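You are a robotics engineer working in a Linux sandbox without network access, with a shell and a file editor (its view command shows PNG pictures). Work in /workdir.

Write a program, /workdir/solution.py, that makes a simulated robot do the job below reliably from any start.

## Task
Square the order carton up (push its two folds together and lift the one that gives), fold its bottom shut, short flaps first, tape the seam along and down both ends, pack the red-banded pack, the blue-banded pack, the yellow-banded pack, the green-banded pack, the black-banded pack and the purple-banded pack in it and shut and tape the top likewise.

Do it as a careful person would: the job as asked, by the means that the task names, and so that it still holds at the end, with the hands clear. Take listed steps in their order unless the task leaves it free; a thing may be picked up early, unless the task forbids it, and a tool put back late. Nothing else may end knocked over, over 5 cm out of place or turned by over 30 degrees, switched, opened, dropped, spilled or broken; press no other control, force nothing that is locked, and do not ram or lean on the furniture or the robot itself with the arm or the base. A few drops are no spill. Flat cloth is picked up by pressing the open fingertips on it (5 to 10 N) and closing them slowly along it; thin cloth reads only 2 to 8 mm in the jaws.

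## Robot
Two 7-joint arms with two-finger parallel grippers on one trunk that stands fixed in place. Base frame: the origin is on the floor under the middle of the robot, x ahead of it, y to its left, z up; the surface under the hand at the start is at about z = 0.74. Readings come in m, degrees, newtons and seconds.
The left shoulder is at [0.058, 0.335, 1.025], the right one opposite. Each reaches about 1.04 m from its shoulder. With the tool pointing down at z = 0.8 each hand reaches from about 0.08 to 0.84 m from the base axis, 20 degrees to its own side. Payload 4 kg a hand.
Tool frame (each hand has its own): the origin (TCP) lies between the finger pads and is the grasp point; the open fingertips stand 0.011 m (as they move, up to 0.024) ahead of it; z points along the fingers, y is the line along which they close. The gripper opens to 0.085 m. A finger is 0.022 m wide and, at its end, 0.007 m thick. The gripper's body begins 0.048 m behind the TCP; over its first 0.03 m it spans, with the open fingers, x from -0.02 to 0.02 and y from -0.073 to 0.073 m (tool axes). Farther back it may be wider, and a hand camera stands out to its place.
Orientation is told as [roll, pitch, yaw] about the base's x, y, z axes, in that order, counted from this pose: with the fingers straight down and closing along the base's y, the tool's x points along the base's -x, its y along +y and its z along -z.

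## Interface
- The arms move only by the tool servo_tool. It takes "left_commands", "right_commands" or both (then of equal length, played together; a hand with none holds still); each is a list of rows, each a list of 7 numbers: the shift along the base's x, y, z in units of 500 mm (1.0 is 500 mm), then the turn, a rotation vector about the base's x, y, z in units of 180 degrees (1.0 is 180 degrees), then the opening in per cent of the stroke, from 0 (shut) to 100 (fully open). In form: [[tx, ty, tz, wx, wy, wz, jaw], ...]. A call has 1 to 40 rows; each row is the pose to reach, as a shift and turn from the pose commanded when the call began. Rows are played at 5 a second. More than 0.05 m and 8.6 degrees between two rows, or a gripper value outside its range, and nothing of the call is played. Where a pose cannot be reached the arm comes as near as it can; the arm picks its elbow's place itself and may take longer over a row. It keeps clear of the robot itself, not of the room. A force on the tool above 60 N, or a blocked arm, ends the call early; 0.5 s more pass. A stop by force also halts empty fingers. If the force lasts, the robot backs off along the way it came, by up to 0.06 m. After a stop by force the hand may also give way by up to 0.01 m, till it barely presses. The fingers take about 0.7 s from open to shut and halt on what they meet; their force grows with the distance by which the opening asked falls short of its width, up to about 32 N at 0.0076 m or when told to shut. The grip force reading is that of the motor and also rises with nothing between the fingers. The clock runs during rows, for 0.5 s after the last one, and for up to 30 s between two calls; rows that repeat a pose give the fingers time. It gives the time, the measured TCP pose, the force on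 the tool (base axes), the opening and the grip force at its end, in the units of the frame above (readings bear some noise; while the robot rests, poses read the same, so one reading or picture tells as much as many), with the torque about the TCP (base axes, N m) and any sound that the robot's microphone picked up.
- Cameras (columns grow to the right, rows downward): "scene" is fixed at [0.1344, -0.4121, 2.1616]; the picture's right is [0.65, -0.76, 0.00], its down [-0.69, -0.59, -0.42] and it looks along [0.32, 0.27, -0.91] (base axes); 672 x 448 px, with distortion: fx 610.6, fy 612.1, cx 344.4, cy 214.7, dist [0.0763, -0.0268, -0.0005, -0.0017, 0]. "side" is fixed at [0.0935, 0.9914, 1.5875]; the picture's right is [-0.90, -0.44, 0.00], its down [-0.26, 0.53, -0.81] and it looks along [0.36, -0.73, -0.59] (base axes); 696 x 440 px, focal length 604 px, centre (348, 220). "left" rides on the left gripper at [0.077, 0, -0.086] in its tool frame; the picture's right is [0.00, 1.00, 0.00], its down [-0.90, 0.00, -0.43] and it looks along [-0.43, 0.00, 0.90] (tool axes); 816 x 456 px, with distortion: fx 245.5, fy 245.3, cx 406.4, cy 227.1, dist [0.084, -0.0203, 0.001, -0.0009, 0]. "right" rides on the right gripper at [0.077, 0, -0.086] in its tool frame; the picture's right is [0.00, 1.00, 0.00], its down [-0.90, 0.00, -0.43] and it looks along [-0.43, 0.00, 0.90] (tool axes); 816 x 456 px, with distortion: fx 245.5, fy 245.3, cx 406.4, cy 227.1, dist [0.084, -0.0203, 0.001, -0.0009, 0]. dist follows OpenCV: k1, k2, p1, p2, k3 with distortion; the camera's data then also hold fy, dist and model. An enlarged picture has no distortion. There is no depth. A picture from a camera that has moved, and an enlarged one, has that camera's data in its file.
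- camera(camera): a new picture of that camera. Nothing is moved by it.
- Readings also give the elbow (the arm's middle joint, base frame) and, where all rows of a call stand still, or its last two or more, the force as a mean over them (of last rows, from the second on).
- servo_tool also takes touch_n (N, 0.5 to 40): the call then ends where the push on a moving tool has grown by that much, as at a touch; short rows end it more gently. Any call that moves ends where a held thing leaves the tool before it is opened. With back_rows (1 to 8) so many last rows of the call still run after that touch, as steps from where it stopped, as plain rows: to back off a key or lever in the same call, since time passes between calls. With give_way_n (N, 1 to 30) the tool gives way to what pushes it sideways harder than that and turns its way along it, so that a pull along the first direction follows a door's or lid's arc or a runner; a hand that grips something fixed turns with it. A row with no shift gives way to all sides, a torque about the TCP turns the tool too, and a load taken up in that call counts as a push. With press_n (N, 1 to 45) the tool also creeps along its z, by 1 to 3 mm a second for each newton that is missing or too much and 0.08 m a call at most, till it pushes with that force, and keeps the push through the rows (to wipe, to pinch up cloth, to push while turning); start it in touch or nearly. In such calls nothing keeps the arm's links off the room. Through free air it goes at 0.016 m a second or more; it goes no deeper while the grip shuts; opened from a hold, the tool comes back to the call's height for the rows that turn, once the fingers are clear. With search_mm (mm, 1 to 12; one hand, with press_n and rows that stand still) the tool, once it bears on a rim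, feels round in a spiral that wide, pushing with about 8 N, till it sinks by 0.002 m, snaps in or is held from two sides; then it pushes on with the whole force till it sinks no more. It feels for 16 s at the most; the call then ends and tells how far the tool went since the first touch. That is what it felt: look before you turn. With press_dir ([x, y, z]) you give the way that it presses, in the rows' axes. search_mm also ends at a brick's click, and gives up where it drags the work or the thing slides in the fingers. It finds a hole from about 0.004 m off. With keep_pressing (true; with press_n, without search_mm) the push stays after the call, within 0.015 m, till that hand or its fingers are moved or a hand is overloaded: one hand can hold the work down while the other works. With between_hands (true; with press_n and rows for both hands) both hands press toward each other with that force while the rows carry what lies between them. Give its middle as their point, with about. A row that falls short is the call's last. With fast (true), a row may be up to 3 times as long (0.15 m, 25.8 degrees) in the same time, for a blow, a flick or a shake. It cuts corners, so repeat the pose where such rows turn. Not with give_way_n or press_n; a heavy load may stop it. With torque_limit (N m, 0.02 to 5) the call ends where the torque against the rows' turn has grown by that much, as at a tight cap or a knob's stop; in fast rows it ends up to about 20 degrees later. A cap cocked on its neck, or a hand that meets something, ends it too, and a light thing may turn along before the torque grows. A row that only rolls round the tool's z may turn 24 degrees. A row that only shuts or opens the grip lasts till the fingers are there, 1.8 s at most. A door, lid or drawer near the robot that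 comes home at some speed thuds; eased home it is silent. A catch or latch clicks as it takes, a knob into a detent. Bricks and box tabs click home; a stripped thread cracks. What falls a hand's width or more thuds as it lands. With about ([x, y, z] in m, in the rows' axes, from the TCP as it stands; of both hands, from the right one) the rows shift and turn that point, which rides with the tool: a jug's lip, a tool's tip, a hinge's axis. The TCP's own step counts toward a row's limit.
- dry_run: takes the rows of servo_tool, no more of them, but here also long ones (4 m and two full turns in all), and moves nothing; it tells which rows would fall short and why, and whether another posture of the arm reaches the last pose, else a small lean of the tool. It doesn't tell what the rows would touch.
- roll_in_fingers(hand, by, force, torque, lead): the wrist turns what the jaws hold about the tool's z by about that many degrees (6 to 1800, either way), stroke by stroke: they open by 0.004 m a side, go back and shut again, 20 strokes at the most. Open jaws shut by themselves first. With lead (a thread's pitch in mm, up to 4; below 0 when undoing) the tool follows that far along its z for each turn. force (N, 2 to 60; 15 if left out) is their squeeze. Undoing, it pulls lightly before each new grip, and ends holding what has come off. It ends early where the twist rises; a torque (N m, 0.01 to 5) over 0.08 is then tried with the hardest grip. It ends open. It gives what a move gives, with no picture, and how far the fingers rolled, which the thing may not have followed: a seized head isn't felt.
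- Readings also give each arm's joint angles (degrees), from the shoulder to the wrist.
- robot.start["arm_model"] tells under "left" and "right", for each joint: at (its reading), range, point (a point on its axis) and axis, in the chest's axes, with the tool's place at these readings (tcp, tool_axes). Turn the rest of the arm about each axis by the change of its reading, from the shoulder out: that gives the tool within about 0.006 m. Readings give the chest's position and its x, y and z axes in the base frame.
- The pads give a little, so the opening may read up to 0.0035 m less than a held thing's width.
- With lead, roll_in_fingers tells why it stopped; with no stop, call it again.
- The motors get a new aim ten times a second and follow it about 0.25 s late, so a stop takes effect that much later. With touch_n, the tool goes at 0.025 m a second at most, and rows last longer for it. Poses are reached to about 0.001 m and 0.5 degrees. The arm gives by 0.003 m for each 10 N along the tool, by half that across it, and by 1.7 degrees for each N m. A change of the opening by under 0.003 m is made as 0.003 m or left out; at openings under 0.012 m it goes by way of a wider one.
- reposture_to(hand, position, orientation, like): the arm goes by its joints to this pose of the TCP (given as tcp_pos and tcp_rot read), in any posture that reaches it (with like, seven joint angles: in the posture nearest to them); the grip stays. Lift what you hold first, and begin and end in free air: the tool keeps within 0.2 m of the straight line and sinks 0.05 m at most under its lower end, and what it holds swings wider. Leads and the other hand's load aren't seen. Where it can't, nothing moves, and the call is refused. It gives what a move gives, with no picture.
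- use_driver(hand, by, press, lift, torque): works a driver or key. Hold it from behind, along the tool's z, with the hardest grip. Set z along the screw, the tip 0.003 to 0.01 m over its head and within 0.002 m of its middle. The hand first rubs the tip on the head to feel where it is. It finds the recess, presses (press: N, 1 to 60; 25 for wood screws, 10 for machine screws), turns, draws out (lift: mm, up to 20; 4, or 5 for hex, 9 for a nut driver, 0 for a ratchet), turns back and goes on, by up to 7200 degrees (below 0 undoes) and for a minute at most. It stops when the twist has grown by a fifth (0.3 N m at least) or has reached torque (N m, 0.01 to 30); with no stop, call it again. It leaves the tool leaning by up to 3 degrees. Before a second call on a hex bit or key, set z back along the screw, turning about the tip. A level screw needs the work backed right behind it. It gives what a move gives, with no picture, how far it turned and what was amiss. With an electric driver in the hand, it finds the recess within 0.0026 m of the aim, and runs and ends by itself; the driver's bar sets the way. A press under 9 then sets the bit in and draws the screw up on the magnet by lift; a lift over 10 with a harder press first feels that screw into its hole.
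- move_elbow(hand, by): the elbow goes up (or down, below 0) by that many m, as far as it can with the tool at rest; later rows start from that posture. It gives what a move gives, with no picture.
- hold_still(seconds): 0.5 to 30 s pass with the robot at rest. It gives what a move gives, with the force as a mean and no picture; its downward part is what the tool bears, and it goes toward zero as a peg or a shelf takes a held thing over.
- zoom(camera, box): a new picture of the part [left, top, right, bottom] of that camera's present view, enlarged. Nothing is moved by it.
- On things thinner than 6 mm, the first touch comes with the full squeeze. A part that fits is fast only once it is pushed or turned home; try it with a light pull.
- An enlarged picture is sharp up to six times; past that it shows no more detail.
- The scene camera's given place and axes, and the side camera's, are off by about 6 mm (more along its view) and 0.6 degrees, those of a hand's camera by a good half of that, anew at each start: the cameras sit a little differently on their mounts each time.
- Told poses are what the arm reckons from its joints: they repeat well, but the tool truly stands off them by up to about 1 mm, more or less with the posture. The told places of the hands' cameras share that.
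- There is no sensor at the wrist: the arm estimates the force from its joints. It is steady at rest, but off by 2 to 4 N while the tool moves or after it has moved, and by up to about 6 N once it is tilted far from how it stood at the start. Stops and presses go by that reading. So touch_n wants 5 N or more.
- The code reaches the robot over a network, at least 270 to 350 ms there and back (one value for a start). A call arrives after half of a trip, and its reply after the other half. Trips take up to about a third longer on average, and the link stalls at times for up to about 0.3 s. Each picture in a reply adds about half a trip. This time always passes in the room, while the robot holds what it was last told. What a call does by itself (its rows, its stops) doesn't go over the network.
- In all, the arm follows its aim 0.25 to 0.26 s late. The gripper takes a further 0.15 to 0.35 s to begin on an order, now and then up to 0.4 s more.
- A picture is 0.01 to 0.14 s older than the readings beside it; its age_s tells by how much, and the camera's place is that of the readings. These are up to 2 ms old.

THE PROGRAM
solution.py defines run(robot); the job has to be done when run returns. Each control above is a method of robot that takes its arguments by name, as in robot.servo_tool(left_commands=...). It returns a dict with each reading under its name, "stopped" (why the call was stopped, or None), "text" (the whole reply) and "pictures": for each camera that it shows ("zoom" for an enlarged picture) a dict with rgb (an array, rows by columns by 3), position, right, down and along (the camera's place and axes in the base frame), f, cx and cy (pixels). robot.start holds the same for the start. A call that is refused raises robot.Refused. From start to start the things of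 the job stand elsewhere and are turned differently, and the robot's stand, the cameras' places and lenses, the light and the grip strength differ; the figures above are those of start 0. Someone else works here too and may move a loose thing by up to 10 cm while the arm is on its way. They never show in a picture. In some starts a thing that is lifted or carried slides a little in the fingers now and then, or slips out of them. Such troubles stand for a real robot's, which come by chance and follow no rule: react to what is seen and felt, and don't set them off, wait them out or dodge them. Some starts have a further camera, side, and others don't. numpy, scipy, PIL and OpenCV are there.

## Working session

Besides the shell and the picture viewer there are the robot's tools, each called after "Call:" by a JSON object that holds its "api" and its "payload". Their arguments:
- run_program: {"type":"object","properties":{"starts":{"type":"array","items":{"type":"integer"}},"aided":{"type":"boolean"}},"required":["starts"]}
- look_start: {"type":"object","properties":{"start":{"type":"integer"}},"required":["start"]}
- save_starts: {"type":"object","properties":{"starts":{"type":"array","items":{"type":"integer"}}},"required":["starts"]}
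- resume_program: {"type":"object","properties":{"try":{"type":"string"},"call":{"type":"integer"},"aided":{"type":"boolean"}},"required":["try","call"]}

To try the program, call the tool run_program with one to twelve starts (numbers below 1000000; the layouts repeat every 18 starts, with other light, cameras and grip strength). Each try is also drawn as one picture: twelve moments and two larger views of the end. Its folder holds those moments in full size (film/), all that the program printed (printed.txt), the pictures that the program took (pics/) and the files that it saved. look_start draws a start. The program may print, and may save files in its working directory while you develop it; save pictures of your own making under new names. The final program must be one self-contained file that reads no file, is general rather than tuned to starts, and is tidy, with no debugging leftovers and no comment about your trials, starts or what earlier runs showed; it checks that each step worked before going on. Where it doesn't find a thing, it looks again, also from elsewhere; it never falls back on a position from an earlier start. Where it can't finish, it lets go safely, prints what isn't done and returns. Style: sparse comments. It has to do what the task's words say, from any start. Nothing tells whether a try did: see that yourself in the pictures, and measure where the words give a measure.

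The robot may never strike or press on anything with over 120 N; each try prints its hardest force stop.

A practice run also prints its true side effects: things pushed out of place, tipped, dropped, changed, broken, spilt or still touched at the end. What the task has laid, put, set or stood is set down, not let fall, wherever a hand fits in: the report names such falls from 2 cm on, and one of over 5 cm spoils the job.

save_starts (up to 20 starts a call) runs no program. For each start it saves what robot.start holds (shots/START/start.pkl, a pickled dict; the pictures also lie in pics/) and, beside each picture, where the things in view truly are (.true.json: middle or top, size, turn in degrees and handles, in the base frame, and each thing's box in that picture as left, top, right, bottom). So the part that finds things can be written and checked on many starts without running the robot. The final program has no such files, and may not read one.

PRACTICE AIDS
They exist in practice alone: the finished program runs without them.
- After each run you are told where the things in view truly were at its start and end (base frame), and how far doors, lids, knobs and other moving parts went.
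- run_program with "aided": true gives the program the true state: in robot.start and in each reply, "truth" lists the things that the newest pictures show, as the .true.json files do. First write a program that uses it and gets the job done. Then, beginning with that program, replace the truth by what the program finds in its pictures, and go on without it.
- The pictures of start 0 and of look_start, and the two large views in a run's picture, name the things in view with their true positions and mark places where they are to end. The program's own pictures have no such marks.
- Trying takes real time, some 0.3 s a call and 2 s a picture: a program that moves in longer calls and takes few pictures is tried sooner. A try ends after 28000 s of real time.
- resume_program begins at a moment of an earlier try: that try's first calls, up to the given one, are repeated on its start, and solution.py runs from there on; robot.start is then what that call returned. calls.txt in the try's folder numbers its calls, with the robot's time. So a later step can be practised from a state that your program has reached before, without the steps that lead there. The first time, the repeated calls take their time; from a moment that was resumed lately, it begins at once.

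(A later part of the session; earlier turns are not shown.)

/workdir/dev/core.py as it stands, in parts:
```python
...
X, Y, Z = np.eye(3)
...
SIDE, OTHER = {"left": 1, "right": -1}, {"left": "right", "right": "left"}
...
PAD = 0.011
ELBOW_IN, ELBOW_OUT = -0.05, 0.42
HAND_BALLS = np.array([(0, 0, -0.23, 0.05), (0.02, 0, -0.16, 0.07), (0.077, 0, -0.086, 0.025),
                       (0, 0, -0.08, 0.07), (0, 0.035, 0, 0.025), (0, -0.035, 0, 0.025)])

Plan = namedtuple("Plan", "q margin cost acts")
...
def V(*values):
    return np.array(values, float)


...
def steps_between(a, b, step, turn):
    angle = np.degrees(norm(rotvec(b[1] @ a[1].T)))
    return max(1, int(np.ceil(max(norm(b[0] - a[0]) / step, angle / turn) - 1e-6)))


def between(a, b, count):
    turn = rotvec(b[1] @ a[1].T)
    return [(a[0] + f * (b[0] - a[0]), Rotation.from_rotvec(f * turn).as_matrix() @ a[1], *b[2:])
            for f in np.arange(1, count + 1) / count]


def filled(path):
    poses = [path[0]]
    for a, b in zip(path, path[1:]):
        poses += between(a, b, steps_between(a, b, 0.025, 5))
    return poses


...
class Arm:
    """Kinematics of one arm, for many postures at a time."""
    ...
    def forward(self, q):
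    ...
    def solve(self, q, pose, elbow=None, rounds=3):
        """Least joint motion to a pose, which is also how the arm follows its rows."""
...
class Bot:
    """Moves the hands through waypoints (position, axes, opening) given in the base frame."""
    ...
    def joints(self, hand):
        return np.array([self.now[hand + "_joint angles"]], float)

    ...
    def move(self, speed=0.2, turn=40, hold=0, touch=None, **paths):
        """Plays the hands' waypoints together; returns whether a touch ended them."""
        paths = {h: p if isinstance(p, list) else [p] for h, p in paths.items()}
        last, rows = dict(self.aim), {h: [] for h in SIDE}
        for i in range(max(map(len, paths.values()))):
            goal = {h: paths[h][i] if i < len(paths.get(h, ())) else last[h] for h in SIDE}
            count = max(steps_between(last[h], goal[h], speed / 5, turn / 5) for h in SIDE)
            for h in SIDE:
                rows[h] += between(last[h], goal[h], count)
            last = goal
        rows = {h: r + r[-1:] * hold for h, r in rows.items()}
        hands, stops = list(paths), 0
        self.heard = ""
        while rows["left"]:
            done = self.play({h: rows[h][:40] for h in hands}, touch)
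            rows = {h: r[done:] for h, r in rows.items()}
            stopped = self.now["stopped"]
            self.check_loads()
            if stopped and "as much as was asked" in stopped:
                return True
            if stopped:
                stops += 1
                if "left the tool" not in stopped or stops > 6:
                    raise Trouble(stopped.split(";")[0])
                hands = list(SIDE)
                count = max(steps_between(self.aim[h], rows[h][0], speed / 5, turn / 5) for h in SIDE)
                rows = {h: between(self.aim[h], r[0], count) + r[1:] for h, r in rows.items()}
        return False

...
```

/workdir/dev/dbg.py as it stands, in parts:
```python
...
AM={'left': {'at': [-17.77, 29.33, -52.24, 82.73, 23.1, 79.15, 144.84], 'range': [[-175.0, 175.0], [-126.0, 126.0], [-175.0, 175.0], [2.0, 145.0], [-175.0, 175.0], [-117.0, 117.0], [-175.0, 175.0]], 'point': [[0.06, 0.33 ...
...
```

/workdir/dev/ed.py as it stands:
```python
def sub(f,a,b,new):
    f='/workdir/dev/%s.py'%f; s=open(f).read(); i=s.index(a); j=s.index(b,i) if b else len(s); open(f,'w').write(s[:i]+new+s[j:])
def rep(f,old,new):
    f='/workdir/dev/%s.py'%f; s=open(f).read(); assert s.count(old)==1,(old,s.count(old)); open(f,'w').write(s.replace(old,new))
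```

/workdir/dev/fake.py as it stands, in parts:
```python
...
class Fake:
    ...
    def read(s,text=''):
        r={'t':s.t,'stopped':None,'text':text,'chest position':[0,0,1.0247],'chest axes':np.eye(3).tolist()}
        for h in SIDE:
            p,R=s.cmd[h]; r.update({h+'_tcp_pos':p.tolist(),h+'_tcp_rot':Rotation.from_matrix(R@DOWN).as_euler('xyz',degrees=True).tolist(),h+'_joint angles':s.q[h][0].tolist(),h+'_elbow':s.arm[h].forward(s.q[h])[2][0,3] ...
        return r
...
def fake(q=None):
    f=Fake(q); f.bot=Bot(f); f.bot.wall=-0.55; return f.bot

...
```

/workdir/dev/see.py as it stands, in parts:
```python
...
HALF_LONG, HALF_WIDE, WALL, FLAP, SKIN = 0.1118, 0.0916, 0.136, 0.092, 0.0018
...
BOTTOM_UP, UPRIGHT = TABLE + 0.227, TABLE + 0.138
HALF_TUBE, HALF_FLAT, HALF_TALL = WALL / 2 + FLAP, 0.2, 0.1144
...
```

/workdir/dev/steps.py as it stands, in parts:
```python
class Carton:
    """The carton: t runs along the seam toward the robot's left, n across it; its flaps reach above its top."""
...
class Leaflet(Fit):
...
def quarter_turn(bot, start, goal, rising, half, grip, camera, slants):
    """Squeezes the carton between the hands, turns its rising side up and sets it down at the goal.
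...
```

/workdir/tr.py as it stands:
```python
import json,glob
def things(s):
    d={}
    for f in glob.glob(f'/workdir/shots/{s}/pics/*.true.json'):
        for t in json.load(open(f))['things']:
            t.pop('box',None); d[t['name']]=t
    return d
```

```bash
cd /workdir
for r in runs/063*; do echo "${r##*_}"; grep "TROUBLE\|^== \|leant\|thud" $r/log.txt | awk '/^==/{s=$2; next} {print "  " s, $0}' | sed 's/TROUBLE//; s/ require:[0-9]*//; s/  */ /g' | cut -c1-210 | uniq -c | sed 's/^ *//'; done
```

```text
start110
1  7 #150 servo the right upper arm leant on something, up to 19 N stopped in row 17 (right hand): the arm was blocked
1  7 stopped in row 17 (right hand): the arm was blocked stand_upright:1283 turn:1266 quarter_turn:928 reach:1659
1  7 #152 servo the right upper arm leant on something, up to 12 N
1  7 #153 servo the right upper arm leant on something, up to 12 N
1  7 #154 servo the right upper arm leant on something, up to 12 N
1  7 #155 servo the right upper arm leant on something, up to 18 N
start111
1  7 #151 servo the right upper arm leant on something, up to 36 N stopped in row 16 (right hand): the arm was blocked
1  7 stopped in row 16 (right hand): the arm was blocked stand_upright:1283 turn:1266 quarter_turn:928 reach:1659
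1  7 #153 servo the right upper arm leant on something, up to 38 N
1  7 #154 servo the right upper arm leant on something, up to 20 N
1  7 #155 servo the right upper arm leant on something, up to 18 N
1  7 #156 servo the right upper arm leant on something, up to 19 N
start113
1  7 #147 servo the right upper arm leant on something, up to 28 N stopped in row 17 (right hand): the arm was blocked (upper arm on something outside)
1  7 stopped in row 17 (right hand): the arm was blocked (upper arm on something outside) stand_upright:1283 turn:1266 quarter_turn:928 reach:1659
start114
1  5 the flaps do not lie shut tape:1408 hold_shut:1319
4  5 the right hand has no room tape:1402 tape_holds:1396 easiest:449
start116
1  2 the hands do not hold the carton stand_up:1275 turn:1266 quarter_turn:935
1  2 the right arm finds no clear way at quarter_turn:928: bad 0/16 stand_up:1275 turn:1266 quarter_turn:928 reach:1661
1  2 the hands do not hold the carton stand_up:1275 turn:1266 quarter_turn:935
1  2 the right arm finds no clear way at quarter_turn:928: bad 0/16 stand_up:1275 turn:1266 quarter_turn:928 reach:1661
1  2 the hands do not hold the carton stand_up:1275 turn:1266 quarter_turn:935
start117
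start118
1  4 the right arm finds no clear way at fold_flaps:996: path 24 | {} of 8 then 2 | {'slack': (-318, 72, [-22, 70, -126, 108, 84, 91, 494]), 'wall': (-22, 28), 'B': (9, 16)} of 72 then -322 fold:1299 fold_flaps:9
1  4 the right arm finds no clear way at fold_flaps:996: path 24 | {} of 8 then 2 | {'B': (9, 16)} of 72 then 2 fold:1299 fold_flaps:996 reach:1661
1  5 stopped in row 11 (left hand): the force on the tool passed its limit at 87 N (the readings are from after the stop) tape:1408 hold_shut:1311 move:263
1  5 stopped in row 10 (left hand): the force on the tool passed its limit at 71 N (the readings are from after the stop) tape:1408 hold_shut:1311 move:263
1  5 stopped in row 10 (left hand): the force on the tool passed its limit at 73 N (the readings are from after the stop) tape:1408 hold_shut:1311 move:263
1  5 stopped in row 10 (left hand): the force on the tool passed its limit at 69 N (the readings are from after the stop) tape:1408 hold_shut:1311 move:263
1  5 stopped in row 10 (left hand): the force on the tool passed its limit at 71 N (the readings are from after the stop) tape:1408 hold_shut:1311 move:263
start119
1  7 #148 servo the right upper arm leant on something, up to 74 N stopped in row 17 (right hand): the arm was blocked (upper arm on something outside)
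1  7 stopped in row 17 (right hand): the arm was blocked (upper arm on something outside) stand_upright:1283 turn:1266 quarter_turn:928 reach:1659
1  7 #164 servo the right upper arm leant on something, up to 24 N stopped in row 13 (right hand): the arm was blocked
1  7 stopped in row 13 (right hand): the arm was blocked stand_upright:1283 turn:1266 quarter_turn:928 reach:1659
1  14 the purple pack has moved pack:1524 stow:1473 bring_pack:1463 confirm:1223
start120
start121
1  7 #161 servo the right upper arm leant on something, up to 20 N stopped in row 13 (right hand): the arm was blocked (upper arm on something outside)
1  7 stopped in row 13 (right hand): the arm was blocked (upper arm on something outside) stand_upright:1283 turn:1266 quarter_turn:928 reach:1659
1  7 #163 servo the right upper arm leant on something, up to 10 N
1  7 #164 servo the right upper arm leant on something, up to 11 N
1  7 #165 servo the right upper arm leant on something, up to 10 N
1  7 #166 servo the right upper arm leant on something, up to 17 N
1  7 #180 servo the right upper arm leant on something, up to 39 N stopped in row 9 (right hand): the arm was blocked (upper arm on something outside)
1  7 stopped in row 9 (right hand): the arm was blocked (upper arm on something outside) stand_upright:1283 turn:1266 quarter_turn:928 reach:1659
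1  7 #194 servo the right upper arm leant on something, up to 22 N stopped in row 13 (right hand): the arm was blocked
1  7 stopped in row 13 (right hand): the arm was blocked stand_upright:1283 turn:1266 quarter_turn:928 reach:1659
1  7 #196 servo the right upper arm leant on something, up to 12 N
1  7 #197 servo the right upper arm leant on something, up to 12 N
1  7 #198 servo the right upper arm leant on something, up to 12 N
1  7 #199 servo the right upper arm leant on something, up to 20 N
start122
1  1 the left arm finds no clear way at square:1245: bad 0/18 square:1245 reach:1661
2  1 the flat carton cannot be made out square:1241 find:1218
1  1 the left arm finds no clear way at square:1245: bad 0/18 square:1245 reach:1661
1  1 the flat carton cannot be made out square:1241 find:1218
start123
1  5 the left arm finds no clear way at hold_shut:1307: path 25 | {'mast': (-108, 8)} of 8 then -115 | {'mast': (-110, 72), 'B': (3, 15), 'slack': (-263, 72, [69, 64, 129, 107, -92, 113, 439])} of 72 then tape:14
1  7 #199 servo the right upper arm leant on something, up to 19 N stopped in row 17 (right hand): the arm was blocked
1  7 stopped in row 17 (right hand): the arm was blocked stand_upright:1283 turn:1266 quarter_turn:928 reach:1659
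1  7 #201 servo the right upper arm leant on something, up to 8 N
1  7 #202 servo the right upper arm leant on something, up to 9 N
1  7 #203 servo the right upper arm leant on something, up to 9 N
1  7 #204 servo the right upper arm leant on something, up to 13 N
1  7 #213 servo the right upper arm leant on something, up to 35 N stopped in row 12 (right hand): the arm was blocked (upper arm on something outside)
1  7 stopped in row 12 (right hand): the arm was blocked (upper arm on something outside) stand_upright:1283 turn:1266 quarter_turn:928 reach:1659
1  7 #215 servo the right upper arm leant on something, up to 16 N
1  7 #216 servo the right upper arm leant on something, up to 7 N
1  7 #217 servo the right upper arm leant on something, up to 7 N
1  7 #218 servo the right upper arm leant on something, up to 9 N
```

```bash
cd /workdir; cat > dev/e1.py <<'E'
exec(open('dev/sh.py').read())
import base64
for r,k0 in (('110',150),('111',151),('113',147),('119',148),('119',164),('121',161),('121',180),('117',None),('120',None)):
    i,n,wall,am,d=pickle.loads(base64.b64decode(open(f'runs/063_start{r}/state7.txt').read()))
    A=Arm(am['right'],V(0,0,1.0247),np.eye(3)); J=json.load(open(f'runs/063_start{r}/joints.json')); C=open(f'runs/063_start{r}/calls.txt').read().split('\n')
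    print(r,'wall',round(wall,3)); last=None
    for k in (range(k0-2,k0+1) if k0 else range(n+1,n+8)):
        q=np.array([J[k-1]['right']]); p,R,pts,_=A.forward(q)
        if last is None or abs(q-last).max()>1: print('  ',k,C[k-1].split()[3][:5],q[0].round().astype(int),p[0],R[0,:,2].round(2),'ey %.3f'%pts[0,3,1])
        last=q
E
python3 dev/e1.py
```

```text
110 wall -0.61
   148 camer [ 37  34 -10  46  13  93 -43] [0.524 0.028 1.127] [ 0.18  0.   -0.98] ey -0.194
   150 servo [-44  59 -54 115 -84  39  74] [ 0.561 -0.107  1.   ] [ 0.35  0.93 -0.11] ey -0.584
111 wall -0.66
   149 move_ [ 35  36 -16  43  16  95 -45] [0.527 0.032 1.127] [ 0.17  0.   -0.99] ey -0.194
   151 servo [-51  68 -78 117 -69  11  60] [ 0.554 -0.096  1.03 ] [ 0.38  0.91 -0.19] ey -0.638
113 wall -0.515
   145 camer [ 42  34   3  45   4  93 -39] [0.525 0.026 1.127] [ 0.17  0.   -0.99] ey -0.177
   147 servo [-24  53 -19 112 -92  70  76] [ 0.571 -0.112  0.976] [ 0.32  0.95 -0.05] ey -0.470
119 wall -0.65
   146 camer [ 36  36 -13  43  15  95 -45] [0.525 0.033 1.128] [ 0.17  0.   -0.98] ey -0.191
   148 servo [-48  72 -65 115 -80  26  78] [ 0.562 -0.101  0.985] [ 0.36  0.93 -0.08] ey -0.630
119 wall -0.65
   162 move_ [ 34  36 -17  43  17  95 -45] [0.527 0.031 1.127] [ 0.17 -0.   -0.99] ey -0.195
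   163 servo [ 15  18 -22  70   0  68 -40] [ 0.521 -0.005  1.169] [ 0.28  0.35 -0.89] ey -0.303
   164 servo [-49  70 -69 113 -67  23  62] [ 0.566 -0.106  1.   ] [ 0.34  0.93 -0.12] ey -0.636
121 wall -0.51
   159 servo [ 42  33   3  46   5  92 -40] [0.522 0.028 1.129] [ 0.18  0.   -0.98] ey -0.178
   160 servo [ 30  16   0  71  -9  69 -34] [ 0.517 -0.007  1.169] [ 0.28  0.34 -0.9 ] ey -0.277
   161 servo [-26  54 -23 112 -91  67  76] [ 0.568 -0.11   0.973] [ 0.32  0.94 -0.06] ey -0.484
121 wall -0.51
   178 servo [ 28  16  -2  71 -10  68 -34] [ 0.518 -0.009  1.169] [ 0.28  0.35 -0.89] ey -0.280
   179 servo [  8  10  -5  97 -47  49   2] [ 0.529 -0.045  1.138] [ 0.34  0.66 -0.67] ey -0.325
   180 servo [-24  53 -20 112 -91  70  76] [ 0.568 -0.107  0.977] [ 0.31  0.95 -0.05] ey -0.470
117 wall -0.6
   138 servo [ 39  34  -5  46  10  93 -42] [0.523 0.029 1.127] [ 0.18  0.   -0.98] ey -0.186
   141 servo [-27  60 -22 113 -94  70  83] [ 0.568 -0.117  0.948] [0.36 0.93 0.01] ey -0.498
   142 servo [-26  66 -22 112 -94  70  88] [ 0.569 -0.107  0.909] [0.36 0.93 0.  ] ey -0.500
   143 servo [-23  66 -24 112 -97  69  89] [ 0.574 -0.088  0.908] [0.37 0.93 0.01] ey -0.488
   144 servo [ -5  52  -8  84 -58  56 -56] [ 0.632 -0.091  0.873] [ 0.07  0.78 -0.62] ey -0.362
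120 wall -0.56
   146 servo [ 39  34  -5  45  10  93 -42] [0.525 0.03  1.127] [ 0.18 -0.   -0.98] ey -0.185
```

```bash
cd /workdir; cat > dev/e1.py <<'E'
exec(open('dev/fake.py').read())
oc=Bot.carry_out; orr=Bot.reach
for r,k in (('113',145),('110',148),('119',146),('117',138)):
    i,n,wall,am,d=pickle.loads(base64.b64decode(open(f'runs/063_start{r}/state7.txt').read()))
    AM.update(am); L=json.load(open(f'runs/063_start{r}/joints.json'))
    b=fake({'left':L[k+2]['left'],'right':L[k-1]['right']}); b.wall=wall
    c=Carton((0,0),0,0); vars(c).update(d['carton']); b.things=[Leaflet(*d['leaflet']),c]
    def co(b,hand,acts,al):
        print(r,[a.__name__ for a,w in acts]); A=b.arm[hand]
        if acts[0][0].__name__=='glide':
            path=[b.aim[hand]]+acts[0][1]
            for sub in (0,1,2,10):
                poses=filled(path) if not sub else sum((between(a,e,sub*steps_between(a,e,0.04,8)) for a,e in zip(path,path[1:])),[])
                for rounds in (3,) if sub!=2 else (3,1):
                    q=b.joints(hand)
                    for p in poses: q=A.solve(q,p,rounds=rounds)[0]
                    print('   sub',sub,rounds,q[0].round().astype(int),'ey %.3f'%A.forward(q)[2][0,3,1])
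            print('   mid',path[4][0],'end',path[-1][0])
        raise KeyError
    Bot.carry_out=co
    Bot.reach=lambda b,h,*a,**k: h=='right' and orr(b,h,*a,**k)
    axes=V(c.t,c.n,Z)
    try: quarter_turn(b,c,Carton(d['spot'],85,UPRIGHT),X@axes,(HALF_TALL, HALF_WIDE + SKIN, HALF_LONG + SKIN),(-0.005, 0.055), -X@axes, {"left": (-35, -38), "right": (-15, -38)})
    except KeyError: pass
E
python3 dev/e1.py
```

```text
113 ['glide']
   sub 0 3 [-17  57  -9 111 -95  82  78] ey -0.441
   sub 1 3 [-18  57  -9 110 -95  81  78] ey -0.443
   sub 2 3 [-17  57  -8 111 -95  82  78] ey -0.439
   sub 2 1 [-17  57  -8 111 -95  82  79] ey -0.439
   sub 10 3 [-17  57  -8 111 -95  82  78] ey -0.436
   mid [ 0.5299 -0.0466  1.1379] end [ 0.5745 -0.1192  0.9486]
110 ['glide']
   sub 0 3 [-28  61 -24 111 -90  69  79] ey -0.507
   sub 1 3 [-29  61 -25 111 -90  68  79] ey -0.511
   sub 2 3 [-28  60 -24 111 -90  69  79] ey -0.505
   sub 2 1 [-28  60 -24 111 -90  69  80] ey -0.504
   sub 10 3 [-27  60 -23 111 -90  70  79] ey -0.500
   mid [ 0.5283 -0.0455  1.1376] end [ 0.573  -0.119   0.9486]
119 ['glide']
   sub 0 3 [-30  62 -29 113 -92  64  83] ey -0.523
   sub 1 3 [-31  62 -30 113 -92  63  83] ey -0.528
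   sub 2 3 [-30  61 -29 113 -93  65  83] ey -0.520
   sub 2 1 [-30  61 -28 113 -93  65  84] ey -0.519
   sub 10 3 [-29  61 -27 113 -93  66  83] ey -0.514
   mid [ 0.5274 -0.0398  1.1381] end [ 0.5696 -0.1129  0.9486]
117 ['glide']
   sub 0 3 [-22  58 -16 114 -96  76  82] ey -0.469
   sub 1 3 [-23  58 -17 114 -96  75  83] ey -0.473
   sub 2 3 [-22  58 -15 114 -96  76  82] ey -0.467
   sub 2 1 [-22  58 -15 114 -96  76  83] ey -0.466
   sub 10 3 [-21  58 -14 114 -96  77  82] ey -0.463
   mid [ 0.5255 -0.044   1.138 ] end [ 0.5674 -0.1166  0.9486]
```

```bash
cd /workdir; cat > dev/e1.py <<'E'
exec(open('dev/sh.py').read())
import base64
r='121'
i,n,wall,am,d=pickle.loads(base64.b64decode(open(f'runs/063_start{r}/state7.txt').read()))
A=Arm(am['right'],V(0,0,1.0247),np.eye(3)); J=json.load(open(f'runs/063_start{r}/joints.json')); C=open(f'runs/063_start{r}/calls.txt').read().split('\n')
def P(k):
    q=np.array([J[k-1]['right']]); p,R,pts,_=A.forward(q); return (p[0],R[0],60)
for k in list(range(178,183))+list(range(205,216)):
    q=np.array([J[k-2]['right']]); t=np.array([J[k-1]['right']])
    if abs(q-t).max()<1: continue
    for p in filled([P(k-1),P(k)]): q=A.solve(q,p)[0]
    print(k,C[k-1].split()[1],C[k-1].split()[3][:5],t[0],P(k)[0],'d',(t-q)[0].round(1),'ey %.3f'%A.forward(t)[2][0,3,1])
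E
python3 dev/e1.py
```

```text
178 574.3 servo [ 28.2  15.9  -1.9  71.2  -9.7  68.3 -33.8] [ 0.518 -0.009  1.169] d [ 0.1 -0.   0.1  0.  -0.1  0.   0. ] ey -0.280
179 576.1 servo [  7.9  10.1  -5.4  97.2 -47.3  48.6   1.7] [ 0.529 -0.045  1.138] d [ 0.2 -0.   0.3  0.  -0.1  0.   0.1] ey -0.325
180 579.8 servo [-23.7  53.1 -20.  111.9 -91.4  70.3  76. ] [ 0.568 -0.107  0.977] d [-5.3  1.5 -7.8 -0.2  2.3 -5.9  0.3] ey -0.470
205 653.7 repos [ 41.1  34.1   0.1  45.    6.5  93.6 -40.4] [0.522 0.028 1.127] d [  6.5  -1.   16.4   0.5 -10.1  -1.    5. ] ey -0.179
206 655.4 servo [ 27.1  15.7  -3.4  71.4  -9.3  68.  -33.6] [ 0.518 -0.009  1.17 ] d [ 0.2 -0.   0.3  0.  -0.1  0.   0.1] ey -0.283
207 657.2 servo [  6.9   9.7  -6.7  97.7 -47.   47.9   1.5] [ 0.527 -0.046  1.138] d [ 0.3 -0.   0.3  0.  -0.1  0.   0.1] ey -0.327
208 659.0 servo [-24.3  24.  -28.4 114.1 -84.   49.8  49. ] [ 0.543 -0.082  1.081] d [-13.9   2.4 -18.6  -0.5   3.4  -7.7  -0.7] ey -0.405
209 661.4 move_ [-13.5  22.  -13.9 114.4 -86.5  55.9  49.4] [ 0.543 -0.082  1.08 ] d [10.7 -2.1 14.5  0.4 -2.7  6.1  0.6] ey -0.372
210 663.1 servo [-18.8  17.5 -13.9 129.1 -92.   64.3  60.9] [ 0.464 -0.091  1.081] d [ 0.3 -0.   0.4  0.  -0.   0.1 -0. ] ey -0.376
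211 664.4 servo [-21.1  26.6 -13.2 132.9 -95.   70.6  73.3] [ 0.458 -0.1    1.054] d [ 0.1 -0.   0.2  0.  -0.   0.1 -0. ] ey -0.403
212 665.6 servo [-22.1  39.8 -12.7 129.9 -94.6  75.5  81.8] [ 0.478 -0.11   1.016] d [ 0.1 -0.   0.1  0.  -0.   0.1 -0. ] ey -0.436
213 667.3 servo [-20.   58.1 -12.7 110.  -93.   78.4  78.6] [ 0.573 -0.118  0.948] d [ 0.1 -0.   0.1  0.  -0.   0.1 -0. ] ey -0.457
215 671.4 move_ [-15.6  57.2  -6.2 110.5 -95.4  83.5  78.4] [ 0.573 -0.118  0.948] d [ 4.5 -0.8  6.5  0.2 -2.2  5.2 -0.4] ey -0.430
```

```bash
cd /workdir
python3 - <<'E'
exec(open('dev/ed.py').read())
rep('core','''        last, rows = dict(self.aim), {h: [] for h in SIDE}
''','''        last, rows, q = dict(self.aim), {h: [] for h in SIDE}, {h: self.joints(h) for h in paths}
''')
rep('core','''            count = max(steps_between(last[h], goal[h], speed / 5, turn / 5) for h in SIDE)
            for h in SIDE:
                rows[h] += between(last[h], goal[h], count)
''','''            count, haste = max(steps_between(last[h], goal[h], speed / 5, turn / 5) for h in SIDE), 1
            for h in paths:
                for pose in between(last[h], goal[h], count):
                    before, q[h] = q[h], self.arm[h].solve(q[h], pose)[0]
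                    haste = np.clip(abs(q[h] - before).max() / JOINT_STEP, haste, 4)
            for h in SIDE:
                rows[h] += between(last[h], goal[h], int(np.ceil(count * haste)))
''')
rep('core','''ELBOW_IN, ELBOW_OUT = -0.05, 0.42
''','''ELBOW_IN, ELBOW_OUT = -0.05, 0.42
# Degrees a row; a joint that has to go faster makes the arm swing its elbow.
JOINT_STEP = 7
''')
E
W=150 ./lg 063_start114 | sed -n '/^== 3/,/TROUBLE/p'; W=150 ./lg 063_start116 | sed -n '/^== 1/,/TROUBLE/p'
```

```text
== 3 line it up #55 t187
 see #57 locate [0.584 0.037] 11/-2.2 (76) err [1.2 0.2] 0.7
pinch #60 | l [ 563 146 1043] F[-0.1 -0.5 1.4] w4 | r [ 420 -340 1060] F[-0.4 1.5 3.2] w85
 moved #61 order ca [0.518, -0.032, 0.899] -42.0 90
 see #65 locate [0.58 0.036] 49/-1.4 (78) err [ 0.8 -0.2] 1.0
== 4 fold the bottom #65 t208
short #78 | l [531 81 976] F[ 0.9 -1.9 6.8] w68 | r [639 24 977] F[-1.1 1.2 6.4] w0
straddle #81 | l [602 62 976] F[ 0.8 -0.4 6.8] w59 | r [ 534 -153 1128] F[-1.8 2.3 1.7] w0
 moved #83 order ca [0.53, -0.019, 0.899] -41.0 90
near #83 | l [600 60 976] F[-0.7 -2.2 5.8] w60 | r [550 3 988] F[-0.2 3.7 11.3] w69
far #85 | l [593 63 991] F[ 1.6 -2.4 6. ] w0 | r [549 2 988] F[-1.4 -0.1 14.3] w69
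 #86 servo row 5 (right hand): LEFT
== 5 tape the bottom #87 t307
 see #92 l:gun [ 0.491 -0.335] -2/0.0 (58) err [-2.9 -0.6] 0.1
 see #94 c:gun [ 0.492 -0.335] -2/0.0 (51) err [-2.5 -0.7] -0.1
 moved #98 red tape [0.602, -0.32, 0.77] -2.0 0
 see #102 l:gun [ 0.505 -0.335] -2/0.0 (58) err [-3.4 -1.3] 0.1
 moved #107 order ca [0.542, 0.005, 0.899] -46.0 90
astride #107 | l [515 91 986] F[ 0.3 -3. 26.2] w79 | r [ 514 -334 921] F[-2. 1.5 1. ] w85
 see #108 hold_shut [0.556 0.01 ] 54/0.0 (50) err [-52. -58.7] 9.6
 C #108 [0.608, 0.07, 0.961] -46.0 90 bbf=65 btf=8 fbf=58 lbf=88 lw=90 rbf=88
 moved #110 order ca [0.525, -0.007, 0.898] -46.0 90
astride #110 | l [486 62 979] F[ 4. -3.1 11.6] w79 | r [ 514 -334 921] F[-1.3 2.6 0.1] w85
 see #111 hold_shut [0.573 0.033] 61/0.0 (47) err [-17. -22.7] 17.1
 C #111 [0.589, 0.056, 0.961] -46.0 89 bbf=45 btf=8 fbf=90 lbf=90 lw=90 rbf=90
 moved #112 order ca [0.54, 0.01, 0.899] -44.0 90
 moved #113 order ca [0.528, -0.002, 0.898] -44.0 90
astride #113 | l [497 75 978] F[ 4. -2.1 11.8] w79 | r [ 514 -334 921] F[-1. 2.4 -0.2] w85
 see #114 hold_shut [0.584 0.035] 74/0.0 (46) err [ -8.7 -29.2] 28.4
 C #114 [0.592, 0.064, 0.96] -44.0 90 bbf=44 btf=8 fbf=90 lbf=90 lw=90 rbf=90
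 moved #115 order ca [0.543, 0.019, 0.899] -43.0 90
TROUBLE the flaps do not lie shut tape:1408 hold_shut:1319
== 1 square the carton #18 t48
 see #21 l:flat [ 0.601 -0.081] 24/0.0 (70) err [-2.9 -3.3] -0.3
 see #22 l:flat [ 0.605 -0.086] 24/0.0 (71) err [ 1.6 -7.3] 0.1
sq #23 | l [520 102 955] F[1. 1.1 1.2] w68 | r [ 686 -269 954] F[1.3 0. 1. ] w68
sq #24 | l [524 93 835] F[0.4 1.4 2.5] w68 | r [ 673 -241 835] F[-0.3 -0.3 -0.8] w68
 moved #25 red tape [0.616, -0.377, 0.772] -8.0 9
sq #25 | l [514 117 759] F[0. 0.4 2.2] w68 | r [ 693 -286 768] F[2. 0.3 8.1] w69
 moved #26 order ca [0.576, -0.015, 0.742] -66.0 0
sq #26 | l [523 97 758] F[-0.2 2.2 -0.2] w68 | r [ 683 -266 812] F[ 1.6 -0.7 -0.8] w68
sq #28 | l [584 334 975] F[-0.3 1.5 0.8] w68 | r [ 585 -121 937] F[0.4 0.3 0.5] w68
sq #30 | l [584 333 974] F[0.4 2.2 1.3] w68 | r [585 23 883] F[ 1. -1. -0.4] w68
sq #31 | l [584 333 974] F[-0.5 1.7 0.2] w68 | r [ 585 -111 937] F[1.3 1.1 0.8] w68
sq #32 | l [584 333 974] F[-0.5 1.7 0.2] w68 | r [ 585 -111 950] F[1.3 0.7 0.6] w68
sq #33 | l [584 333 974] F[-0.6 1.4 0.2] w68 | r [ 586 -112 1030] F[1.4 1. 0.1] w68
 see #36 locate [ 0.66 -0.028] 22/0.0 (55) err [47. 70.2] -0.7
== 2 stand it bottom up #36 t123
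 see #38 locate [ 0.576 -0.105] 23/0.0 (56) err [-37.1 -6.8] 0.4
squeeze 2.0 #46 | l [495 9 876] F[ 0.6 3.2 -0.1] w51 | r [ 598 -234 876] F[ 0.7 -2.3 2.9] w51
TROUBLE the hands do not hold the carton stand_up:1275 turn:1266 quarter_turn:935
```

```bash
cd /workdir && ls && wc -l dev/core.py dev/see.py dev/steps.py dev/job.py dev/dbg.py && cat mk2
```

```text
__pycache__
dev
lg
mk
mk2
mont.py
off
off.log
pics
pr
runs
shots
solution.py
start0
tr.py
  534 dev/core.py
  300 dev/see.py
  301 dev/steps.py
  451 dev/job.py
  143 dev/dbg.py
 1729 total
#!/bin/bash
# mk2 [RUN STEP [STOP]] ; extra code from dev/x.py
cd /workdir; cat dev/core.py dev/see.py dev/steps.py dev/job.py dev/dbg.py dev/x.py > solution.py
if [ -n "$1" ] && [ "$1" != - ]; then echo "STATE='$(cat runs/$1/state$2.txt)'" >> solution.py; grep -h "^== $2 " runs/$1/log.txt; fi
if [ -n "$3" ]; then echo "STOP=$3" >> solution.py; fi
python3 -m py_compile solution.py
```

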